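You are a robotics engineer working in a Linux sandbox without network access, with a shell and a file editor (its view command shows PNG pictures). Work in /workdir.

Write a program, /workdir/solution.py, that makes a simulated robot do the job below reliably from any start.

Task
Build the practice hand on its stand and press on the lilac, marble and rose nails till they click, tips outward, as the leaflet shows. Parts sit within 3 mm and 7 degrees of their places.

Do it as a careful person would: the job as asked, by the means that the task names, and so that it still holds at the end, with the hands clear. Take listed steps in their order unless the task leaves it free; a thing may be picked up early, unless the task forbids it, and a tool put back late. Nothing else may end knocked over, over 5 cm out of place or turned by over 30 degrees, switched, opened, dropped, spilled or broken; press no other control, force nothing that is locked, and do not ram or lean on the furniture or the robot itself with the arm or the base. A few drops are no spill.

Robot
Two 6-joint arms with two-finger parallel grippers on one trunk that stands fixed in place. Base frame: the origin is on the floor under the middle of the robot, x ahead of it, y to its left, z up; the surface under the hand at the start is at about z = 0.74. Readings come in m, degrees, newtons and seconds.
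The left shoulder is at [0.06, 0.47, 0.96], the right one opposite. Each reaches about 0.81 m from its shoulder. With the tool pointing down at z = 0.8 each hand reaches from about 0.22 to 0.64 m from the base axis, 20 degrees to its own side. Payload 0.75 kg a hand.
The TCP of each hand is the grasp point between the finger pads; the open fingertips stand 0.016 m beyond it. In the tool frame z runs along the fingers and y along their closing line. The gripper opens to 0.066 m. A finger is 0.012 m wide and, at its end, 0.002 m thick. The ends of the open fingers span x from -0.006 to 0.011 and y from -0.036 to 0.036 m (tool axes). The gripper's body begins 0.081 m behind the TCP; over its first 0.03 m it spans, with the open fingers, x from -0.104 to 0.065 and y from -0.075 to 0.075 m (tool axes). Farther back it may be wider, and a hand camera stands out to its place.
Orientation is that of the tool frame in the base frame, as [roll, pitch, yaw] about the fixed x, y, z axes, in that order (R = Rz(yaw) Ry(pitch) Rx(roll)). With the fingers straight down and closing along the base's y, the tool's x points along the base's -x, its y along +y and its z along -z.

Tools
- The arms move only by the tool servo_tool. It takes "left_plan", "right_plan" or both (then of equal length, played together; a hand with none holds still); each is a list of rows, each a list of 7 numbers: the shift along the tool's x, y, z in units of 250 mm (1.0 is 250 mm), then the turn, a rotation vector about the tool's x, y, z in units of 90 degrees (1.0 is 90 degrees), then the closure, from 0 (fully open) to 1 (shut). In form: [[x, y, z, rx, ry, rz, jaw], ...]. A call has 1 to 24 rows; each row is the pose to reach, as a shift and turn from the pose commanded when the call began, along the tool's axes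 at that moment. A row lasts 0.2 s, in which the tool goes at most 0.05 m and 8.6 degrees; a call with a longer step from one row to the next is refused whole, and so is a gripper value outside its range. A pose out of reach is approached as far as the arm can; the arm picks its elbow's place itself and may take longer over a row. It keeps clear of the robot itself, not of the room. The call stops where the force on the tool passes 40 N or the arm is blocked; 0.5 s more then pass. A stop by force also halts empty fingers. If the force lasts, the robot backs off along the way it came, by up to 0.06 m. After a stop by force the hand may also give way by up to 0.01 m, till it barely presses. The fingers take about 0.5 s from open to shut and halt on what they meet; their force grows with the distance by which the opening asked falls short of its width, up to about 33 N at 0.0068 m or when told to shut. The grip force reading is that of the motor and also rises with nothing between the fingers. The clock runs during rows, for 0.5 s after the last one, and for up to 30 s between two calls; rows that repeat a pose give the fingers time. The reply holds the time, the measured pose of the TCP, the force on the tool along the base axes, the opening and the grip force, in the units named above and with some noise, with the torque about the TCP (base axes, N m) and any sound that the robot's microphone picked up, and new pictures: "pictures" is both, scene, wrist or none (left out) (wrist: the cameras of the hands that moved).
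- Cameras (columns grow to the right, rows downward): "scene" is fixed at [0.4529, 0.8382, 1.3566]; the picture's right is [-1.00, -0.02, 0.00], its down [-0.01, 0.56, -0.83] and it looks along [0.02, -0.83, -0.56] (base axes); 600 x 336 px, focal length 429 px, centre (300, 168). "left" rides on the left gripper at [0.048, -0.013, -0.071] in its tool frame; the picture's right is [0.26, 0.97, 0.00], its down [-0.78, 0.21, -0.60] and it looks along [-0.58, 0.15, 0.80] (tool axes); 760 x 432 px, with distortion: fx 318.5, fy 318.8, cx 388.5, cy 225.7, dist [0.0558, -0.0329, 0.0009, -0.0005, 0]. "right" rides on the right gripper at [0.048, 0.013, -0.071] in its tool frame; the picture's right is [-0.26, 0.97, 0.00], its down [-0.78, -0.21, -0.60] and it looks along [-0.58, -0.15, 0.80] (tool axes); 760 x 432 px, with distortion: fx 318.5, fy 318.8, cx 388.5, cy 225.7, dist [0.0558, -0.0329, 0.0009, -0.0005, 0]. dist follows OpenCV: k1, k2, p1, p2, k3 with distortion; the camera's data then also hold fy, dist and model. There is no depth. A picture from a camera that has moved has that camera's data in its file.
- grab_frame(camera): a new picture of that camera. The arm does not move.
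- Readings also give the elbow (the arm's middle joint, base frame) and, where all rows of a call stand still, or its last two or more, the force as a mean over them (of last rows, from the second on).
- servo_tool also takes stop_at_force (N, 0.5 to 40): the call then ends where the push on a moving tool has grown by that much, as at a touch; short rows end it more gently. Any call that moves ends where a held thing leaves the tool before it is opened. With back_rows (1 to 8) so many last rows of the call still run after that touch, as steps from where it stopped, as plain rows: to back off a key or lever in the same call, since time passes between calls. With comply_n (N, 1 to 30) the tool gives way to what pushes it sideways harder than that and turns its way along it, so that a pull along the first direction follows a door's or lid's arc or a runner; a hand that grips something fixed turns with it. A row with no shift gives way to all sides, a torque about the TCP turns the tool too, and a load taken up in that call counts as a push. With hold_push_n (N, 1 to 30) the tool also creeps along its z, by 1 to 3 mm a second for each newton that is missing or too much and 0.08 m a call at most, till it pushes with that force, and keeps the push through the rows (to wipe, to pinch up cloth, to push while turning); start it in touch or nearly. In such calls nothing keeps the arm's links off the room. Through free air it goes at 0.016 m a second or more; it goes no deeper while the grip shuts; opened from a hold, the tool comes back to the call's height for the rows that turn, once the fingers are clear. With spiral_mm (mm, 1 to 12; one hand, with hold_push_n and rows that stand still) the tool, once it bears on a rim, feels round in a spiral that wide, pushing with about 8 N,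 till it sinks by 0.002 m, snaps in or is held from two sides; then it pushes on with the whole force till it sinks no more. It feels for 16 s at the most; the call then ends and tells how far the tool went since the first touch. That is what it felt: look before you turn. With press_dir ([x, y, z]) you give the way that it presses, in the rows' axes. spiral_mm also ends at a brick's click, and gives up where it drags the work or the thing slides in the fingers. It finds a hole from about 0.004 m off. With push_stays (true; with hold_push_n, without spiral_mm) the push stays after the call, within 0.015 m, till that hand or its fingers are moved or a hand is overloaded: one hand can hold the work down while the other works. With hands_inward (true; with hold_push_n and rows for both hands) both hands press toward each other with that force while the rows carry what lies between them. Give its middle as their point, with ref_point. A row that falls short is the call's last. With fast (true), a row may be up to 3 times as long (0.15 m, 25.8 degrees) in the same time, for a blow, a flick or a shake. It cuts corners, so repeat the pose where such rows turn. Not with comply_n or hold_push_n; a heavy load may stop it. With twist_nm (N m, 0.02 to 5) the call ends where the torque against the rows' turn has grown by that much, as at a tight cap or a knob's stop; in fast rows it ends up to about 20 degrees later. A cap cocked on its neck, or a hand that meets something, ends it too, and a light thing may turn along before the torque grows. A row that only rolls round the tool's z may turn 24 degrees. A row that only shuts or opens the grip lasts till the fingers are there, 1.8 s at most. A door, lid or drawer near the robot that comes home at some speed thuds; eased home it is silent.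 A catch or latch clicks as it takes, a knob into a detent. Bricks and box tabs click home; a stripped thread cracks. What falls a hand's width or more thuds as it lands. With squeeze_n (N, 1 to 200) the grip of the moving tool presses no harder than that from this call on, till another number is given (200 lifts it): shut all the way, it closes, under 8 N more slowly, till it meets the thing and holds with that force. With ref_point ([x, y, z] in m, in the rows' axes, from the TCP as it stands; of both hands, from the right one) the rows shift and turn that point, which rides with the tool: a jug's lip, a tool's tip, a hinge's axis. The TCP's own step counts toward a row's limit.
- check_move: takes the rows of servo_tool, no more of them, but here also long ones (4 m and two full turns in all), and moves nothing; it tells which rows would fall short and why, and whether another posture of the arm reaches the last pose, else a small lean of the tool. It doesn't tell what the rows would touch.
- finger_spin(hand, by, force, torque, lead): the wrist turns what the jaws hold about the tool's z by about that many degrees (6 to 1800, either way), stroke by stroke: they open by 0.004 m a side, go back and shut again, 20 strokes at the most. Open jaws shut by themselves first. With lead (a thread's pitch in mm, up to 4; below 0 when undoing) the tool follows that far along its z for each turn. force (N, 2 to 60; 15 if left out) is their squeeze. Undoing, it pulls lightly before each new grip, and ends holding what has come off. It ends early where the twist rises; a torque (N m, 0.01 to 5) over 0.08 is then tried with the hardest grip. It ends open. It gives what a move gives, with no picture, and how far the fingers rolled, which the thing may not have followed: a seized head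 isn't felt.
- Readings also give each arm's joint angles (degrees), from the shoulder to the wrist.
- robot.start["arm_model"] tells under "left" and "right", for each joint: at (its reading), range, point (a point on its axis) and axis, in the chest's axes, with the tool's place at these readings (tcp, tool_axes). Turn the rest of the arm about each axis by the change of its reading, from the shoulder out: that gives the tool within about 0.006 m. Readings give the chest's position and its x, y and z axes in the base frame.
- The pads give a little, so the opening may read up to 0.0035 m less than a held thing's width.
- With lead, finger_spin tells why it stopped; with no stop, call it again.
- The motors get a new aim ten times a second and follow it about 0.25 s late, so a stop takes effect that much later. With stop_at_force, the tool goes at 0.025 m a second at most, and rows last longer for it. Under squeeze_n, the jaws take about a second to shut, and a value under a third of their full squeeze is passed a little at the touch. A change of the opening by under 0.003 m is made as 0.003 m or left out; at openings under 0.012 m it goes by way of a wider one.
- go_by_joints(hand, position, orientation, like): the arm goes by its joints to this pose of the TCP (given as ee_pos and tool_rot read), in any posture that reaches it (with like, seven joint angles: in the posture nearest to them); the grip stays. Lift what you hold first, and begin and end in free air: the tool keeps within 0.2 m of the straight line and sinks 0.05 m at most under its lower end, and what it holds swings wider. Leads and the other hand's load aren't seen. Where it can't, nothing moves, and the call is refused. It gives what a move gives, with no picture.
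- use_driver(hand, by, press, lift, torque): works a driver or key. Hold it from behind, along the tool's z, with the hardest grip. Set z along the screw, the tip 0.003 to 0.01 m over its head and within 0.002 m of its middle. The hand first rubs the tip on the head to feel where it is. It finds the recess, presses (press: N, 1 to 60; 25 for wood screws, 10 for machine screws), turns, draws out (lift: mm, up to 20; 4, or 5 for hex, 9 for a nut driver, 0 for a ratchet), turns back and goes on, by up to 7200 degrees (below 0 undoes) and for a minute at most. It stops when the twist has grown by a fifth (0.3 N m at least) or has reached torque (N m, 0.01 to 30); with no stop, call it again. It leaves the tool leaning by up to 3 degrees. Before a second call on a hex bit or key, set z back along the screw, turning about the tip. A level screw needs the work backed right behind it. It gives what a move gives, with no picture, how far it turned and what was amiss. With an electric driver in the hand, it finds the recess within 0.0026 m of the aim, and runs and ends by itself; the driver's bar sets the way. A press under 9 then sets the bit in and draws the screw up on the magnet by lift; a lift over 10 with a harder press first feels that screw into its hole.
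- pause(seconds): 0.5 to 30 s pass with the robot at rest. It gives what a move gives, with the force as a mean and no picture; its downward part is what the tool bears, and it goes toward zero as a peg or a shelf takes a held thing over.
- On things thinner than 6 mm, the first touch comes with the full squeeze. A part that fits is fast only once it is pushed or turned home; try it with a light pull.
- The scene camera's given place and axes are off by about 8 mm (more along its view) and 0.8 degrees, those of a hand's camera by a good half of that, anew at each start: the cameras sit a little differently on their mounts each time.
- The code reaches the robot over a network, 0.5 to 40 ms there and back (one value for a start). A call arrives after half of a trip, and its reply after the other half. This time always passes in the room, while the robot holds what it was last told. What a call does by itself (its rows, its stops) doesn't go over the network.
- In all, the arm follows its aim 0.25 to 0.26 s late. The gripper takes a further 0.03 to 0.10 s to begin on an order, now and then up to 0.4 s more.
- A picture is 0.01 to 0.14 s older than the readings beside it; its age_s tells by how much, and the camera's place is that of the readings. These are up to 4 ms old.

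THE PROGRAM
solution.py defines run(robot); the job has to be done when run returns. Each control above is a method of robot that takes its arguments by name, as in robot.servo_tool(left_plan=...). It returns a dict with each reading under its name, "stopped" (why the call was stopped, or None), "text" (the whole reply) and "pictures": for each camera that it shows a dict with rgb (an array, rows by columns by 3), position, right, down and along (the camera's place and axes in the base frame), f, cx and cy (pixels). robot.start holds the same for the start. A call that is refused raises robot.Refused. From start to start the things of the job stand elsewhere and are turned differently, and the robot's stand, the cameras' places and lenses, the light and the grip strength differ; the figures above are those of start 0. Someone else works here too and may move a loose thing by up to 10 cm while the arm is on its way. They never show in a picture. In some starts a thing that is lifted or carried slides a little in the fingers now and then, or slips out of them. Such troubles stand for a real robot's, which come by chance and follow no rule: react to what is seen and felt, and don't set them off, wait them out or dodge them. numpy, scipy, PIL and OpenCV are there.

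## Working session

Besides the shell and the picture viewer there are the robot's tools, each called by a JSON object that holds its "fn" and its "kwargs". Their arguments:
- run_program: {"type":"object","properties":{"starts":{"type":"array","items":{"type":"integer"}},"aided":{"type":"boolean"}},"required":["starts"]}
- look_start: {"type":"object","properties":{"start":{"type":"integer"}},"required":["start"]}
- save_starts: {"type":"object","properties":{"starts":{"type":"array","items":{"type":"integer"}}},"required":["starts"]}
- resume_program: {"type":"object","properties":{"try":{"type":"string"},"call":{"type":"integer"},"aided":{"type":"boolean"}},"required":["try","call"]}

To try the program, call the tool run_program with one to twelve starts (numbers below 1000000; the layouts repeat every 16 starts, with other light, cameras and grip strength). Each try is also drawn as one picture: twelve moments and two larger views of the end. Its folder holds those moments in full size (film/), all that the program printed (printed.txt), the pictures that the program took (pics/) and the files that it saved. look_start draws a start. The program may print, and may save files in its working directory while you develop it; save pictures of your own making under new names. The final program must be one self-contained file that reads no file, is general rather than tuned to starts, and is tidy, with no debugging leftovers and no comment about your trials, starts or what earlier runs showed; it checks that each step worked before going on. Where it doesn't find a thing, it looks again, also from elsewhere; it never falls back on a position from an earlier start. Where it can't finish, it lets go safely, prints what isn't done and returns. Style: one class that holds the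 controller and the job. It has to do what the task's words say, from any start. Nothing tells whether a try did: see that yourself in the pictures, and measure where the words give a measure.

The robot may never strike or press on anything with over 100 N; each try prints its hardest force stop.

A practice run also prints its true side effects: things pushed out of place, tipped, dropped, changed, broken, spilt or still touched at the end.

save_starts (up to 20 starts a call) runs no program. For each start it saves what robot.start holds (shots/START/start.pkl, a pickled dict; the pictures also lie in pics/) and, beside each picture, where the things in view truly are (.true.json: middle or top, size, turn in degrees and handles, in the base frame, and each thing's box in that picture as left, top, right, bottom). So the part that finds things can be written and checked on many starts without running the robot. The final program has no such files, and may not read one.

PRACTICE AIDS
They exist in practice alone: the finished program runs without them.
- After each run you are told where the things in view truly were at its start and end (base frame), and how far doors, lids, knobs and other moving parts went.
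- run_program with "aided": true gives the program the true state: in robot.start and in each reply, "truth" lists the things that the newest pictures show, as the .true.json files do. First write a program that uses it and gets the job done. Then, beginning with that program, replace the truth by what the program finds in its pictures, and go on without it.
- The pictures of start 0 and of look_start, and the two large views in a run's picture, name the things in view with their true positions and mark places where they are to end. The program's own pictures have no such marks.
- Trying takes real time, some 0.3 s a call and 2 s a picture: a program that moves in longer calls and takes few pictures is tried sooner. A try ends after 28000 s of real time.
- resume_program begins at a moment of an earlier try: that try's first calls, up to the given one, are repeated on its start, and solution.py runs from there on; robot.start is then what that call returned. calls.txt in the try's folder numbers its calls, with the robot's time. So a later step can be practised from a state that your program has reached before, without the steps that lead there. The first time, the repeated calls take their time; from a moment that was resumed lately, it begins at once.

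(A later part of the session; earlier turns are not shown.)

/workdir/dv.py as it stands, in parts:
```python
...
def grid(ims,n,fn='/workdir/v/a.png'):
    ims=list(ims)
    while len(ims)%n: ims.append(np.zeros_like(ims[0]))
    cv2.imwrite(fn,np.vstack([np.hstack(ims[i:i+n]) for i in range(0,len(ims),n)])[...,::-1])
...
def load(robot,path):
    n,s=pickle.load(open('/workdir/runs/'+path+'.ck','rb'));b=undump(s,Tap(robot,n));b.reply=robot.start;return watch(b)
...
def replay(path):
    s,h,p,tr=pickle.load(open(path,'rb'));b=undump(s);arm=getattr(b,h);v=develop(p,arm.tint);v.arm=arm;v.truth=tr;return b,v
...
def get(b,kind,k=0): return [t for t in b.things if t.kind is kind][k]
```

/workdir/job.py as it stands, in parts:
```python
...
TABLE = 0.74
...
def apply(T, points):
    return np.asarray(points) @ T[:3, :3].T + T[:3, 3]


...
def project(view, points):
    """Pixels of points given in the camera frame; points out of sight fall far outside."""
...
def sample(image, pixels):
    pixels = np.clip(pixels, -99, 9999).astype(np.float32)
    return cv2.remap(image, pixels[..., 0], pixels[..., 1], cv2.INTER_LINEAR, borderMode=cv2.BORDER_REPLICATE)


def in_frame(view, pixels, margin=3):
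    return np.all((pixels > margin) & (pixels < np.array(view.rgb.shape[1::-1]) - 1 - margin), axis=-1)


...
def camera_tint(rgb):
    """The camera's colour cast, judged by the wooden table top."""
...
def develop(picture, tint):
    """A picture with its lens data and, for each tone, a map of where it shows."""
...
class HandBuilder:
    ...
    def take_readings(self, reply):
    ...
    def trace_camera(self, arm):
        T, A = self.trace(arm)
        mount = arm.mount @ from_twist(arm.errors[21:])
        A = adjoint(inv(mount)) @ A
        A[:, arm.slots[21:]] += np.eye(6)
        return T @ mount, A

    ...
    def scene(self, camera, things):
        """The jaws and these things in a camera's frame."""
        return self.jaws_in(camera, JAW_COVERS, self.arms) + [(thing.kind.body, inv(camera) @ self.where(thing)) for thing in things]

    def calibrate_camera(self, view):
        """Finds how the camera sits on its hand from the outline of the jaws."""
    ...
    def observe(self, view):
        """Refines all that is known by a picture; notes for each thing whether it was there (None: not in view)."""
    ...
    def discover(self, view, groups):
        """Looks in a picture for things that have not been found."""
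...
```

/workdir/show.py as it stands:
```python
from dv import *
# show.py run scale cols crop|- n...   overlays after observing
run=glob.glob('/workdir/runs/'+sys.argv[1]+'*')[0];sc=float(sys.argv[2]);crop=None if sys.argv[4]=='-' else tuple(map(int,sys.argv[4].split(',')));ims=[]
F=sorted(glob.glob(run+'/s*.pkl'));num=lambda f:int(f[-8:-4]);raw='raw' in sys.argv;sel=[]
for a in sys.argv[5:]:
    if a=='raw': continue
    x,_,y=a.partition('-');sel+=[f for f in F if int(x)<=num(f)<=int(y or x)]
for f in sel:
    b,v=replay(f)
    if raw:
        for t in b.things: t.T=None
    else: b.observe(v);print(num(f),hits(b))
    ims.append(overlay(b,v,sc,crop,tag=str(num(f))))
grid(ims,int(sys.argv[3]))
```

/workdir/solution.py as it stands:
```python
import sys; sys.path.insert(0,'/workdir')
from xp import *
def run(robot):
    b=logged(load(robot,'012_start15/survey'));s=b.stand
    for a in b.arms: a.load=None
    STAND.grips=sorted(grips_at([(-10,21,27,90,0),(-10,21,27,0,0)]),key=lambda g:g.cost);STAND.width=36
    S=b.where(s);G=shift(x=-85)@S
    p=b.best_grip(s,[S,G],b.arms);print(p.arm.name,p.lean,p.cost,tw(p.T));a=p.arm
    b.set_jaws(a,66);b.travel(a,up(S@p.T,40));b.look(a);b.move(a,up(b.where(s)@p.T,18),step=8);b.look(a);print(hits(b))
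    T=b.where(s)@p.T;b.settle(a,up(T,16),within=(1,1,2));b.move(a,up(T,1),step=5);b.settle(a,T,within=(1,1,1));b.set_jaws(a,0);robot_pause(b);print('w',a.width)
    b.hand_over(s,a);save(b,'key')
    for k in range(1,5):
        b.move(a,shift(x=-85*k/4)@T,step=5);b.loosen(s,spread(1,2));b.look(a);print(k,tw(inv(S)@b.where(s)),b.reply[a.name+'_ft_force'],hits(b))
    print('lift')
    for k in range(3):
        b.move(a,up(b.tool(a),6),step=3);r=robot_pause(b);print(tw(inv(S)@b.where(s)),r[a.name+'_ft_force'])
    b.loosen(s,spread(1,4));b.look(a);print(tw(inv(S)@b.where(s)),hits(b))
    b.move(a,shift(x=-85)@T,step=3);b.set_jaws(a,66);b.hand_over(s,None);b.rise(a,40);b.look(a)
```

```bash
cd /workdir && for r in 017 019 023 024 026; do echo "== $r"; sed -n '3,$p' runs/${r}_start15/solution.py; cut -c1-150 runs/${r}_start15/printed.txt | head -40; done
```

```text
== 017
def run(robot):
    b=logged(load(robot,'012_start15/survey'));a=b.left;rng=np.random.default_rng(0)
    b.set_jaws(a,2)
    for place,yaw,pitch in (((0.33,0.08,0.74),-45,0),((0.34,0.0,0.74),-60,30),((0.33,0.12,0.74),45,0)):
        T=pose(place)@spin('z',yaw)@spin('y',-pitch)@DOWN@inv(TIP)
        b.move(a,up(b.tool(a),30),up(T,60),up(T,8));b.move(a,up(T,-6),step=3)
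        print(b.robot.n,(b.tool(a)@TIP)[:3,3]*1e3,b.reply['left_ft_force'])
        q0=a.q.copy();base=a.aim.copy();J=b.chain(a,q0)[1]
        for k in range(22):
            w=np.r_[rng.uniform(-3,3,2),rng.uniform(-9,-2)]*MM;w=np.r_[w,rng.uniform(-.6,.6,3)*DEG]
            r=b.send(a,[base+solve(J,w)]*3);print(b.robot.n,w*MD,b.miss(b.chain(a,q0)[0],b.chain(a,a.q)[0])*MD,np.array(r['left_ft_force']),np.array(r['left_torque'])*10)
        b.move(a,up(T,60))
37 [328.8  79.3 742. ] [-9.2, 10.6, 11.0]
38 [ 0.8 -1.4 -8.7 -0.6  0.4  0.5] [ 0.6 -1.2 -0.1 -0.5  0.2  0.4] [-15.6  22.4  23.6] [ 1.6  0.5 -0.1]
39 [ 0.6  1.4 -5.2  0.5  0.4 -0.6] [ 0.6 -1.3 -0.1 -0.2  0.1  0.1] [-14.5  16.8  16.2] [-1.1  0.1  0.6]
40 [ 2.1 -2.8 -3.9 -0.4  0.4  0. ] [ 1.1 -2.2  0.  -0.4  0.4  0.2] [-12.2  15.5  14. ] [3.7 2.  0.4]
41 [-1.2 -0.5 -8.8 -0.5  0.2  0.2] [ 1.4 -2.6 -0.1 -0.5  0.3  0.2] [-7.4  9.2 24.7] [5.2 3.5 0.1]
42 [ 0.7 -0.7 -2.   0.6  0.2  0.2] [ 1.7 -2.8 -0.  -0.1 -0.   0.1] [-9.8 12.7  8.3] [-1.6 -0.2  0.2]
43 [ 1.1 -0.7 -8.1  0.3  0.  -0.2] [ 1.9 -3.2 -0.2 -0.1 -0.1 -0. ] [-10.7  13.9  20.6] [3.2 3.3 0.2]
44 [-0.1  2.3 -2.5 -0.2  0.1 -0.2] [ 1.8 -2.9 -0.2 -0.7 -0.2 -0. ] [-0.7 -2.7 13.3] [4.3 3.1 0.4]
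45 [ 0.6 -1.  -6.3  0.5 -0.3  0.1] [ 1.7 -3.1 -0.2 -0.3 -0.5  0.2] [-11.2  15.9  14.6] [-1.   0.4 -0.4]
46 [-2.5  2.  -3.5 -0.3  0.5 -0.5] [ 1.6 -3.  -0.1 -0.9 -0.2  0. ] [-0.4 -1.8 16.4] [4.6 2.5 0.4]
47 [-1.  -2.1 -5.8  0.4 -0.3 -0.5] [ 1.5 -3.2 -0.2 -0.6 -0.7 -0.4] [-10.9  14.9  14.4] [-0.2  0.5  0.7]
48 [-0.6 -1.8 -8.4  0.1 -0.2  0.2] [ 1.6 -3.4 -0.2 -0.5 -0.7 -0. ] [-14.4  21.   20.2] [ 0.6  0.9 -1. ]
49 [-1.8  2.7 -6.4 -0.5  0.2  0.5] [ 1.7 -3.1 -0.2 -1.2 -0.4  0.1] [-2.   1.6 19.9] [ 5.5  3.4 -0.8]
50 [-0.4  2.7 -5.5 -0.1  0.1  0.6] [ 1.7 -3.1 -0.1 -1.2 -0.4  0.2] [-9.1  9.4 14.1] [ 0.1  0.6 -0.5]
51 [ 2.7 -0.2 -3.7 -0.   0.   0.3] [ 1.8 -3.1 -0.1 -0.8 -0.1  0.3] [-12.3  13.6   9.7] [-0.7 -0.2  0. ]
52 [-0.5  1.4 -4.   0.5 -0.5  0.3] [ 1.7 -3.1 -0.1 -0.3 -0.8  0.3] [-3.2  2.8 12.8] [3.4 3.7 0.3]
53 [ 2.6  2.8 -8.9  0.4  0.6  0.5] [ 1.9 -3.2 -0.2 -0.7 -0.1  0.4] [-12.   14.   15.8] [ 0.   0.2 -0.5]
54 [-2.1  2.8 -2.8  0.4 -0.  -0.3] [ 1.7 -3.2 -0.2 -0.4 -0.5  0.1] [ 0.4 -1.5 10.2] [2.2 2.8 0.7]
55 [ 1.8  2.5 -7.1  0.  -0.1  0.5] [ 1.8 -3.4 -0.1 -0.5 -0.4  0.2] [-9.3  8.7 15.1] [ 1.8  1.4 -0.5]
56 [-2.8  1.4 -4.7 -0.6  0.3 -0.6] [ 1.8 -3.2 -0.2 -0.9 -0.5 -0. ] [ 0.4 -0.6 16.6] [5.  2.8 0.6]
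57 [ 1.5  0.1 -2.5 -0.5  0.4 -0.5] [ 1.7 -3.4 -0.1 -1.  -0.4 -0.4] [-10.6  12.    9.9] [-0.1 -0.6  0.7]
58 [-0.9 -0.4 -2.2  0.1 -0.3 -0.3] [ 1.8 -3.2  0.  -0.7 -0.8 -0. ] [-8.2 11.3  9. ] [-1.1  0.1  0.2]
59 [ 2.3 -1.6 -8.1 -0.3  0.1  0.1] [ 2.2 -3.6 -0.1 -0.5 -0.1  0.2] [-16.6  21.2  20.1] [ 0.   0.  -0.2]
62 [342.3  -3.2 745.8] [-0.7, 2.0, 3.3]
63 [ 1.9  0.4 -7.  -0.1  0.4  0.2] [ 0.3 -0.9 -0.3 -0.3 -0.1 -0.2] [-6.8  8.3 14.7] [ 3.8  2.2 -0.2]
64 [ 2.8 -0.8 -5.1  0.1  0.4 -0.4] [ 0.3 -1.  -0.2 -0.4  0.1 -0.8] [-10.7  12.5  10.5] [-0.4 -0.7  0.6]
65 [-0.6  2.5 -8.7  0.4 -0.1  0.4] [ 0.7 -0.9 -0.3 -0.5 -0.5  0.2] [-5.   8.3 16.7] [1.6 2.  0.5]
66 [-2.9 -0.8 -8.4  0.2 -0.3  0.2] [ 0.7 -0.9 -0.3 -0.4 -0.6  0.2] [-5.8 15.  14.7] [-0.7 -0.2 -0.1]
67 [ 2.7 -2.2 -2.9 -0.5 -0.1 -0.1] [ 0.7 -1.5 -0.2 -0.7 -0.3 -0.2] [-8.8 13.2  9.5] [ 0.3  0.1 -0.3]
68 [-0.1  2.9 -3.6 -0.2 -0.3  0.4] [ 1.2 -1.2 -0.5 -0.7 -0.5  0.2] [ 0.7 -0.5  9.9] [2.8 2.2 0.2]
69 [ 2.3  0.1 -6.6  0.6 -0.2 -0.4] [ 1.4 -1.4 -0.5  0.1 -0.7 -0.4] [-9.9 13.8 12.8] [-1.3  0.1  0.3]
70 [ 2.3  1.9 -4.3  0.6  0.5  0.3] [ 1.4 -1.4 -0.4 -0.2 -0.2 -0.2] [-6.   8.4 10.6] [-0.6 -0.6 -0.2]
71 [ 2.2 -1.5 -8.   0.2  0.3 -0.4] [ 1.5 -1.7 -0.4 -0.2 -0.2 -0.4] [-11.8  18.8  18.6] [1.3 1.  0.6]
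72 [-0.6  2.5 -5.1  0.1 -0.4  0. ] [ 1.7 -1.3 -0.5 -0.4 -0.8 -0.1] [-1.1  2.1 13.5] [3.1 2.7 0.5]
73 [ 0.1 -2.5 -2.1  0.1 -0.6  0.3] [ 1.6 -1.3 -0.4 -0.2 -1.1  0.5] [-3.2  7.8  7.5] [-0.4  0.  -0.3]
74 [ 2.9  0.5 -6.8 -0.4  0.2 -0.4] [ 2.1 -2.1 -0.3 -0.8 -0.4 -0.7] [-6.4  7.8 11.4] [3.6 2.5 0.1]
75 [ 0.5  0.6 -2.3 -0.5 -0.   0.3] [ 2.3 -1.9 -0.3 -0.9 -0.5  0.1] [-0.7  2.3 11.1] [ 3.   1.  -0.2]
76 [-1.9 -0.7 -8.6  0.3 -0.5 -0.1] [ 2.3 -1.9 -0.3 -0.6 -1.  -0. ] [-3.2  8.5 15.5] [3.2 2.1 0.4]
77 [ 2.2 -0.2 -2.6  0.3  0.5 -0.4] [ 2.2 -2.2 -0.1 -0.4 -0.  -0.6] [-5.9  7.3  6.4] [-1.6 -1.4 -0.1]
78 [-2.6 -2.6 -2.9  0.2 -0.  -0.4] [ 2.  -2.4 -0.2 -0.2 -0.3 -0.4] [-0.3  5.1  9.8] [3.2 1.7 0. ]
== 019
def run(robot):
    b=logged(load(robot,'018_start15/pressed'));a=b.left;t=get(b,CRADLE);goal=shift(-10,-68.45,9.1)
    r=push(b,a,t,goal,np.array([0,0,-1.]),[10,20,27,32,36,40,44,48,52],lead=2);print(list(r))
    b.look(a);state(b,a,t,goal,'seen');truth(b,t)
    save(b,'pressed')
f10 89 [-0.3  0.6 -0.8  0.2 -0.   0.2] F [ 4.7 -4.8 12.6] e [ 0.   1.6  0.2  0.1  0.3 -0.1]
f20 90 [-0.3  0.7 -0.8 -0.   0.   0.1] F [-6.2  7.7 18.9] e [ 0.1  3.   0.8  0.2  0.2 -0.1]
f27 91 [-0.3  0.7 -0.8 -0.   0.   0.1] F [-0.9  2.2 26.1] e [ 0.2  4.1  1.1  0.3  0.1 -0.1]
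   [92] stopped in row 5 (left hand): the force on the tool passed its limit at 42 N (the readings are from after the stop); the commanded pose is now
f32 92 [-0.1  0.5 -1.6  0.1 -0.   0. ] F [-2.1  3.7  2.6] e [ 0.2  4.8  1.2  0.3  0.3 -0.1]
['stopped', 'text', 't', 'left_ee_pos', 'left_tool_rot', 'left_ft_force', 'left_torque', 'left_gripper_width', 'left_finger_force', 'left_joint angles
seen 93 [-0.2  0.7 -1.4  0.3  0.  -0. ] F [-2.4  1.9 -0.3] w 0.0231
   truth [0.479, 0.081, 0.759] -93.0 purple cradle bar [-10.6 -65.6  20. ] 0.0 0
checkpoint pressed 94
== 023
def run(robot):
    b=logged(load(robot,'022_start15/pressed'));a=b.left;t=get(b,PALM);goal=shift(-10.3,28.3,24)
    release(b,a,t,b.stand,45);truth(b,t);b.loosen(t,spread(2,4))
    c=apply(b.where(t),t.kind.body.centre)
    b.travel(a,b.viewpoint(a,c,.2,-45,15));b.look(a);print(hits(b),tw(inv(goal)@t.T));save(b,'free')
    poke(b,a,t,(0,-7,24.3),[0,0,0,5,10,15,20,25,30,34]);b.loosen(t,spread(2,4))
    b.travel(a,b.viewpoint(a,c,.2,-45,15));b.look(a);print(hits(b),tw(inv(goal)@t.T));truth(b,t)
    b.park(a);save(b,'done')
   truth [0.48, 0.081, 0.759] -93.0 practice palm [-4.4 26.8 36. ] 0.0 0
stan:0.86/0.5 palm:0.65/0.1 crad:0.77/0.4 palm:0.78/1.0 long:0.84/0.2 marb:0.80/1.0 lila:0.87/0.7 [ 0.3 -0.2 -0.9  0.  -0.6 -0. ]
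checkpoint free 162
poke 315 8 0.37845842662952545
f0 168 [-1.8  0.1 -8.5 -0.  -0.  -0. ] F [-0.7  1.5  0.3] e [-0.   0.1  0.2 -0.  -0.1 -0. ]
f0 169 [-1.9  0.2 -8.4  0.1 -0.2 -0.1] F [ 6.3 -5.3  6.3] e [ 0.1  0.3  0.1 -0.2 -0.1  0. ]
f0 170 [-2.   0.  -8.5 -0.2 -0.2  0.3] F [-0.6  0.2  4.1] e [-0.   0.5  0.1  0.  -0.1  0.2]
f5 171 [-2.   0.1 -8.5  0.2 -0.3 -0. ] F [ 5.1 -3.1  8.2] e [ 0.1  1.4  0.3 -0.3  0.2  0.3]
f10 172 [-1.7  0.1 -8.5 -0.  -0.1  0.1] F [-5.4  3.7 10.2] e [ 0.1  2.2  0.6 -0.3  0.4  0.3]
f15 173 [-1.4  0.1 -8.5 -0.1 -0.   0.1] F [ 9.2 -7.6 19.9] e [ 0.   3.1  0.9 -0.2  0.5  0.3]
f20 174 [-1.4  0.1 -8.5 -0.2 -0.   0.1] F [-3.7  2.8 21.9] e [-0.   3.9  1.2 -0.1  0.7  0.2]
f25 175 [-1.3  0.2 -8.6  0.   0.   0.1] F [-6.6  5.2 23.2] e [ 0.   4.8  1.5 -0.2  0.7  0.4]
f30 176 [-1.4  0.3 -8.5 -0.2  0.   0.1] F [ 5.  -4.3 34.5] e [-0.   5.6  1.8 -0.   0.8  0.3]
   [177] stopped in row 5 (left hand): the force on the tool passed its limit at 40 N (the readings are from after the stop); the commanded pose is no
f34 177 [-1.2  0.6 -8.8 -0.2  0.1  0.1] F [-6.9  5.   0.2] e [-0.   6.2  2.2  0.1  0.7  0.3]
stan:0.85/0.5 palm:0.66/0.1 crad:0.78/0.4 palm:0.80/1.0 long:0.78/0.2 marb:0.81/1.0 lila:0.88/0.8 rose:0.88/0.4 [ 0.1 -0.7 -0.9  0.  -0.5  0. ]
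   truth [0.48, 0.081, 0.759] -93.0 practice palm [-4.4 26.8 36. ] 0.0 0
checkpoint done 183
== 024
def run(robot):
    b=logged(load(robot,'023_start15/done'));t=get(b,LONG);palm=get(b,PALM);goal=fg(7)
    g=b.best_grip(t,[b.where(t),b.where(palm)@goal],b.arms);print(g.lean,g.cost);a=g.arm
    pick(b,a,t,g.T);save(b,'held');over(b,a,t,goal,[(0,-24,14),(0,-20,2),(0,-19,0.5)],ref=palm,point=(0,.016,0),within=(.7,.7,.7));save(b,'above')
    r=push(b,a,t,goal,Y,[0]*9,lead=3,ref=palm);b.loosen(t,spread(1,2));b.look(a);state(b,a,t,palm.T@goal,'seen');truth(b,t);save(b,'in')
    r=push(b,a,t,goal,Y,[2,4,6,8,10],lead=3,ref=palm);b.loosen(t,spread(1,2));b.loosen(b.stand,spread((2,2,0),(0,0,1)));b.look(a);state(b,a,t,palm.T@goal,'seen');truth(b,t)
    save(b,'pressed')
-32 9.818634870511811
pre stan:0.86/0.1 fing:0.87/0.2 palm:0.78/0.2 long:0.83/1.0 medi:0.84/0.3 thum:0.84/0.6 lila:0.85/0.3
at grasp 198 [ 0.1  0.3 -0.4  0.4 -1.  -0. ]
width 0.015 32.7
in hand fing:0.87/0.1 long:0.82/0.6 medi:0.85/0.3 thum:0.84/0.5 [-0.   0.1 -1.3 -1.5 -1.2  0. ] vs plan [ 0.2  0.8 -0.6 -0.4 -1.6 -0.2] sd [0.2 0.4 0.
checkpoint held 202
gap stan:0.82/0.2 crad:0.73/0.8 long:0.84/0.6 204 [-6.3  1.8 39.4 -0.   0.7  0. ] F [ 2.   7.  -1.4] w 0.015
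gap stan:0.84/0.2 crad:0.68/0.8 long:0.81/0.6 206 [-7.9 10.1 31.8  0.5  1.  -0.6] F [-3.2 -9.   0.6] w 0.015
gap stan:0.84/0.2 crad:0.71/0.8 long:0.81/0.6 208 [-9.3 10.3 23.2 -0.2  0.4  0.4] F [ 2.8  8.2 -0.1] w 0.015
above 213 [-6.6  9.2 24.   0.1 -0.3 -0.1] F [-0.8 -3.  -0.4] w 0.015
checkpoint above 213
f0 214 [ -1.  -16.9  -0.5  -0.1  -0.2   0.1] F [ 0.5 -0.5  0.7] e [-0.1 -0.2  0.4 -0.2 -0.1  0.2]
f0 215 [ -1.  -14.8  -0.5   0.1   0.    0.1] F [-0.3  3.4  0. ] e [-0.2 -0.2  0.3  0.1  0.  -0.1]
f0 216 [  1.1 -11.3   0.6   0.   -0.1   0. ] F [ 1.9  5.9 -0.9] e [-0.1  0.  -0.2  0.1  0.1 -0.1]
f0 217 [ 1.1 -7.1 -0.3 -0.   0.  -0.1] F [ 0.6 -1.3 -1.3] e [ 0.  -0.  -0.1  0.   0.1 -0.1]
f0 218 [ 0.4 -3.8  0.2 -0.1 -0.1  0. ] F [-1.5 -1.  -1.1] e [ 0.1 -0.1  0.1 -0.1 -0.   0.2]
f0 219 [-0.1 -1.1  0.4 -0.   0.1 -0.1] F [-1.3 -3.4 -1.2] e [ 0.   0.1 -0.1 -0.1  0.1 -0. ]
f0 220 [-0.5 -0.7  3.  -0.1  0.1 -0.2] F [ -4.3 -12.6   1.3] e [-0.   0.2  0.3 -0.3 -0.4 -0. ]
f0 221 [-0.7  0.2 -0.6  0.4 -0.   0.1] F [0.4 3.8 1.4] e [-0.1 -0.   0.1  0.2 -0.  -0.3]
f0 222 [ 0.5 -0.1 -0.4 -0.1 -0.  -0. ] F [ 2.1  4.2 -0.4] e [-0.1  0.1  0.  -0.  -0.1 -0.2]
relaxed 223 [ 0.2 -0.2 -0.4 -0.2  0.  -0. ] F [ 0.  -0.2 -1. ]
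seen 224 [ 0.4 -0.5 -0.8 -0.1 -0.7 -0.1] F [-0.3  0.1 -0.6] w 0.0152
   truth [0.48, 0.081, 0.759] -93.0 long practice finger [  4.7 -69.9  35. ] 7.0 1
checkpoint in 225
f2 226 [ 0.5  0.2 -0.7  0.5 -0.3  0.1] F [ 1.3  6.6 -0.4] e [-0.4 -0.  -0.5  0.   0.3 -0.5]
f4 227 [ 0.7  0.3  0.9  0.2 -0.6  0.1] F [-6.1 -8.  -1.8] e [-0.8 -0.1 -0.2 -0.6 -0.3 -0.1]
f6 228 [-0.1  0.4 -0.3  0.4 -0.  -0. ] F [-2.8  9.5 -0.7] e [-1.3 -0.2 -0.5 -0.9  0.  -0.6]
f8 229 [ 0.2  3.4  3.   0.5 -0.1  0.1] F [-10.2  -5.7  -0.6] e [-1.4 -0.2 -0.2 -1.4 -0.1 -0.4]
f10 230 [ 1.1  8.1  6.1  1.  -0.3  0.3] F [-11.8 -11.5  -0.9] e [-1.6  0.  -0.2 -1.3 -0.2  0. ]
relaxed 231 [ 1.4  7.6  4.6  0.9 -0.2  0.1] F [-0.8 -0.9 -0.8]
seen 232 [ 1.2 -0.6  3.7  0.5  0.5  0.2] F [-2.8 -6.1 -0.5] w 0.015
   truth [0.488, 0.082, 0.759] -93.0 long practice finger [  5.7 -70.8  40. ] 7.0 2
checkpoint pressed 233
== 026
def run(robot):
    b=logged(load(robot,'024_start15/in'));f=get(b,LONG);palm=get(b,PALM);a=b.right
    release(b,a,f,palm,35,extra=6);b.set_jaws(a,66);b.look(a);print('finger',tw(inv(fg(7))@f.T),hits(b));truth(b,f)
    t=get(b,MARBLE);goal=shift(0,-84.5+6.5,3.5)
    g=b.best_grip(t,[b.where(t),b.where(f)@goal],b.arms);print(g.lean,g.cost);a=g.arm
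    pick(b,a,t,g.T);save(b,'held');over(b,a,t,goal,[(0,-2,18),(0,-1,7)],ref=f,within=(.5,.5,.7));save(b,'above')
    r=push(b,a,t,goal,Z,[0]*5+[2,4,6,8,10,13,16,20],lead=2,ref=f);b.loosen(t,spread(1,2));b.look(a);state(b,a,t,palm.T@f.T@goal,'seen');truth(b,t);truth(b,f);save(b,'pressed')
finger [ 0.5 -0.6 -0.2  0.3 -1.  -0. ] stan:0.87/0.3 crad:0.80/0.8 palm:0.74/0.2 long:0.81/0.8
   truth [0.48, 0.081, 0.759] -93.0 long practice finger [  4.7 -69.9  35. ] 7.0 0
-32 5.519980679969837
pre fing:0.86/0.3 medi:0.77/0.1 thum:0.85/0.1 marb:0.82/1.0 marb:0.81/0.4 lila:0.86/0.5 rose:0.80/0.7
at grasp 246 [ 0.   0.2 -0.7  0.1 -0.6  0.2]
width 0.0123 32.7
in hand fing:0.84/0.2 marb:0.60/0.6 marb:0.76/0.8 lila:0.85/0.7 lila:0.82/0.8 rose:0.82/0.5 [ 0.6 -0.1  0.3 -0.3 -0.2  0.1] vs plan [-0.   1.5  0.2  0
checkpoint held 250
gap stan:0.84/0.2 crad:0.75/0.8 long:0.84/0.4 marb:0.52/0.6 252 [  7.4 -39.1  58.2   0.8  -0.3   7.5] F [ 0.7  4.4 -0.4] w 0.0123
gap stan:0.82/0.2 crad:0.74/0.7 long:0.85/0.4 marb:0.61/0.6 254 [  9.  -37.4  43.7   0.4  -0.6   7. ] F [ 3.1  8.6 -0.7] w 0.0123
above 260 [ 10.4 -38.   42.3   0.5  -0.7   6.8] F [ 2.4  4.  -1.9] w 0.0123
checkpoint above 260
f0 261 [ 0.5  0.5  8.6  0.1  0.1 -0.2] F [-2.5 -7.3 -0.2] e [ 0.   0.3 -0.1  0.2 -0.2 -0.1]
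f0 262 [-1.3 -1.1  5.3 -0.1  0.2  0.1] F [-2.  -6.3  0.3] e [-0.1  0.1  0.1 -0.1 -0.1 -0.1]
f0 263 [-2.1 -0.6  7.  -0.1  0.3  0.1] F [ -3.8 -12.9   0. ] e [-0.1  0.2  0.7 -0.3 -0.5  0.3]
f0 264 [-2.   0.6  5.8  0.1  0.4  0.2] F [ 0.  -1.  -0.2] e [-0.1  0.2  0.8 -0.3 -0.2  0.3]
f0 265 [ 1.2 -0.6 -1.4  0.3 -0.5  0. ] F [-1.3 -4.   2.5] e [-0.2 -0.2  0.4  0.3 -0.  -0.1]
f2 266 [ 0.4 -0.8 -3.  -0.4  0.1  0.1] F [ 3.  13.8  3.7] e [-0.1  0.4  0.   0.3  0.6 -0. ]
f4 267 [ 0.7 -0.6 -1.2 -0.4  0.1 -0.2] F [-1.6 -5.2  4.5] e [-0.1  1.   0.   0.4  0.4  0.1]
f6 268 [ 0.6 -0.7 -2.1 -0.6  0.3 -0.4] F [-0.4 -3.4  5.6] e [ 0.   1.4  0.1  0.4  0.4 -0.1]
f8 269 [ 0.2 -1.5 -5.4 -0.6  0.  -0.1] F [-1.8 -4.   7. ] e [0.  1.5 0.3 0.5 0.5 0.1]
f10 270 [  1.8  -5.4 -13.4  -1.2  -0.6  -0.2] F [-0.9  0.6  5.8] e [-0.1  1.4  0.2  0.2  0.3  0.2]
f13 271 [  2.3  -8.4 -23.3  -1.5  -0.7  -0.3] F [-0.2  6.7  3.9] e [-0.4  1.3  0.   0.   0.2 -0.1]
   [272] stopped in row 6 (right hand): the held thing left the tool; the commanded pose is now the measured one
f16 272 [ -1.5  -9.7 -26.9  -1.1  -0.2   0.3] F [-1.9  0.7  2.7] e [-1.   1.8 -0.2  0.2  0.4 -0.2]
seen 273 [ -2.  -11.1 -26.7  -1.1  -0.3   0.6] F [-1.6  1.   0.9] w 0.0
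   truth [0.481, 0.081, 0.759] -93.0 marble nail [176.5 -99.9  20. ] 3.0 0
   truth [0.481, 0.081, 0.759] -93.0 marble nail [  13.4 -121.5   11. ] 21.0 43
   truth [0.481, 0.081, 0.759] -93.0 long practice finger [ -0.5 -86.1  37. ] 7.0 40
checkpoint pressed 275
```

```bash
cd /workdir && python3 show.py 024 0.8 2 - 187 189 202 208 211 224 raw
```

```text
(no output)
```

View /workdir/v/a.png

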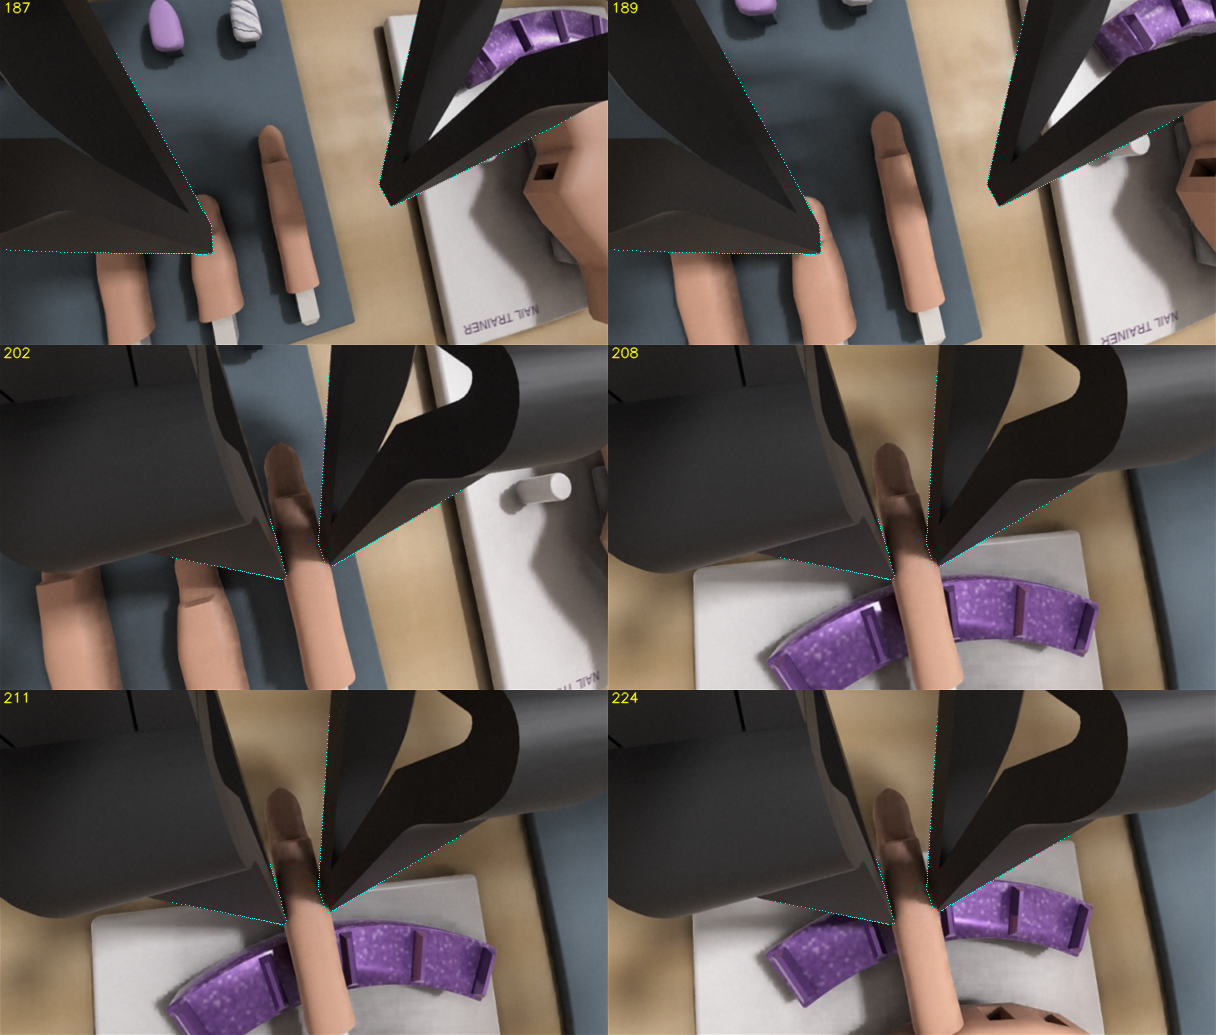

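```bash
cd /workdir && cat > an26.py <<'P'
from dv import *
ims=[]
for run in ('012_start15','009_start18','011_start28'):
    F=sorted(glob.glob(f'runs/{run}/s0*.pkl'));print(run,len(F),[f[-8:-4] for f in F])
P
python3 an26.py; ls runs/009_start18 runs/011_start28 runs/009_start18/pics| head -40; python3 - <<'P'
import cv2,numpy as np,glob
ims=[cv2.imread(sorted(glob.glob(f'/workdir/shots/{s}/pics/*scene.png'))[0]) for s in (2,4,6,9,12,14)]
ims=[cv2.resize(i,(420,235),interpolation=cv2.INTER_AREA) for i in ims]
cv2.imwrite('/workdir/v/a.png',np.vstack([np.hstack(ims[:3]),np.hstack(ims[3:])]))
P
```

```text
012_start15 16 ['0004', '0007', '0010', '0013', '0017', '0021', '0024', '0027', '0030', '0033', '0037', '0039', '0055', '0057', '0059', '0061']
009_start18 0 []
011_start28 0 []
runs/009_start18:
calls.txt
film
film.png
log.pkl
pics
printed.txt
solution.py

runs/009_start18/pics:
000_left.json
000_left.png
000_right.json
000_right.png
000_scene.json
000_scene.png
002_right.json
002_right.png
011_right.json
011_right.png
029_right.json
029_right.png
033_right.json
033_right.png
051_right.json
051_right.png
054_left.json
054_left.png
068_left.json
068_left.png
073_left.json
073_left.png
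088_left.json
088_left.png
104_left.json
104_left.png

runs/011_start28:
calls.txt
film
```

View /workdir/v/a.png

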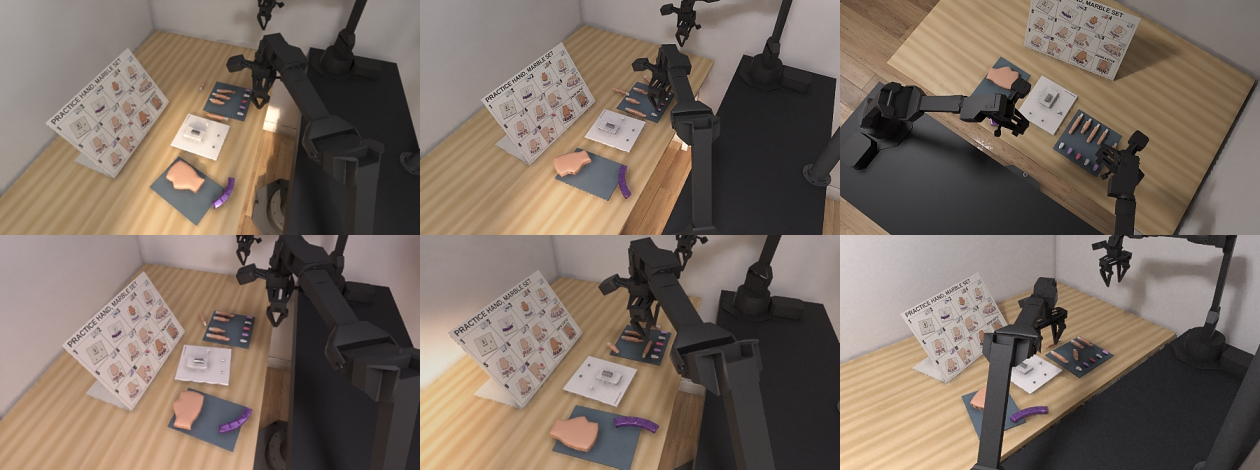

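```bash
cd /workdir && cat > an26.py <<'P'
from dv import *
def views(run):
    if run.startswith('012'):
        for f in sorted(glob.glob(f'runs/{run}/s0*.pkl'))[:10]:
            b,v=replay(f);yield b,v
        return
    L=[l for l in pickle.load(open(f'runs/{run}/log.pkl','rb')) if l[0]!='D'];b=HandBuilder(Bag(start=L[0][2]))
    for i,(n,k,r) in enumerate(L):
        if i==0 or not r.get('pictures'): continue
        b.take_readings(r);h,p=list(r['pictures'].items())[0];arm=getattr(b,h);arm.tint=arm.tint or camera_tint(p['rgb']);v=develop(p,arm.tint);v.arm=arm
        b.calibrate_camera(v);b.observe(v);b.discover(v,('stand','board'));yield b,v
rows=[]
for run in ('012_start15','009_start18','011_start28'):
    ims=[]
    for b,v in views(run):
        cam=b.trace_camera(v.arm)[0];xs,ys=np.arange(0.5,0.15,-.003),np.arange(.3,-.3,-.003)
        px=project(v,apply(inv(cam),np.stack(np.broadcast_arrays(xs[:,None],ys[None],TABLE),-1)))
        im=(sample(v.rgb,px)*in_frame(v,px)[...,None]).astype(np.uint8)
        if in_frame(v,px)[70:].mean()>.25: ims.append(im)
    print(run,len(ims));rows+=(ims+[ims[0]*0]*6)[:6]
grid(rows,6)
P
python3 an26.py
```

```text
012_start15 4
009_start18 4Traceback (most recent call last):
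  File "/workdir/an26.py", line 15, in <module>
    for b,v in views(run):
               ~~~~~^^^^^
  File "/workdir/an26.py", line 7, in views
    L=[l for l in pickle.load(open(f'runs/{run}/log.pkl','rb')) if l[0]!='D'];b=HandBuilder(Bag(start=L[0][2]))
                              ~~~~^^^^^^^^^^^^^^^^^^^^^^^^^^^^
FileNotFoundError: [Errno 2] No such file or directory: 'runs/011_start28/log.pkl'
```

View /workdir/v/a.png

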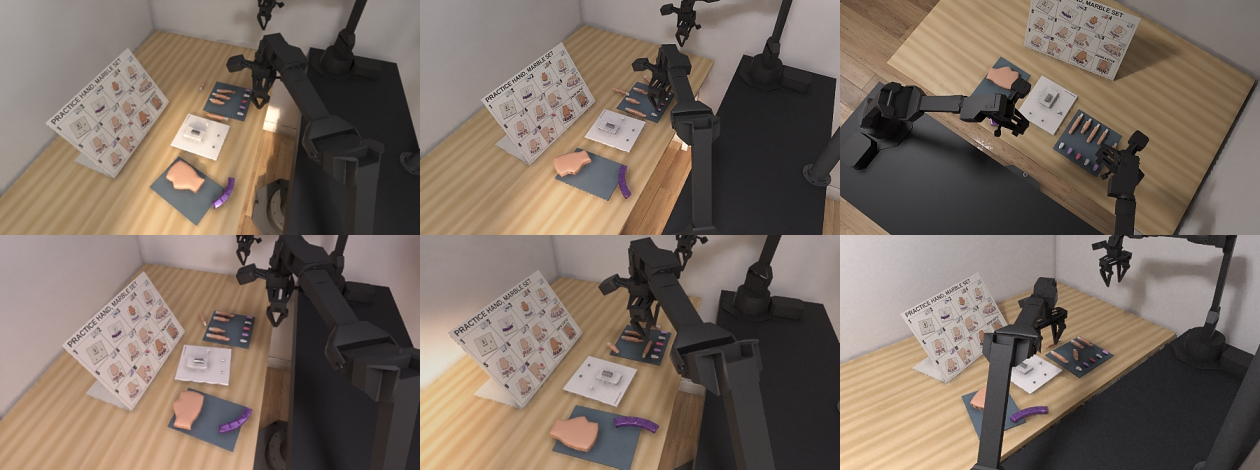

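```bash
cd /workdir && ls runs/*/log.pkl; sed -i "s/'011_start28'/'009_start28'/" an26.py && python3 an26.py
```

```text
runs/004_start3/log.pkl
runs/005_start15/log.pkl
runs/009_start18/log.pkl
runs/009_start28/log.pkl
012_start15 4
009_start18 4
009_start28 2
```

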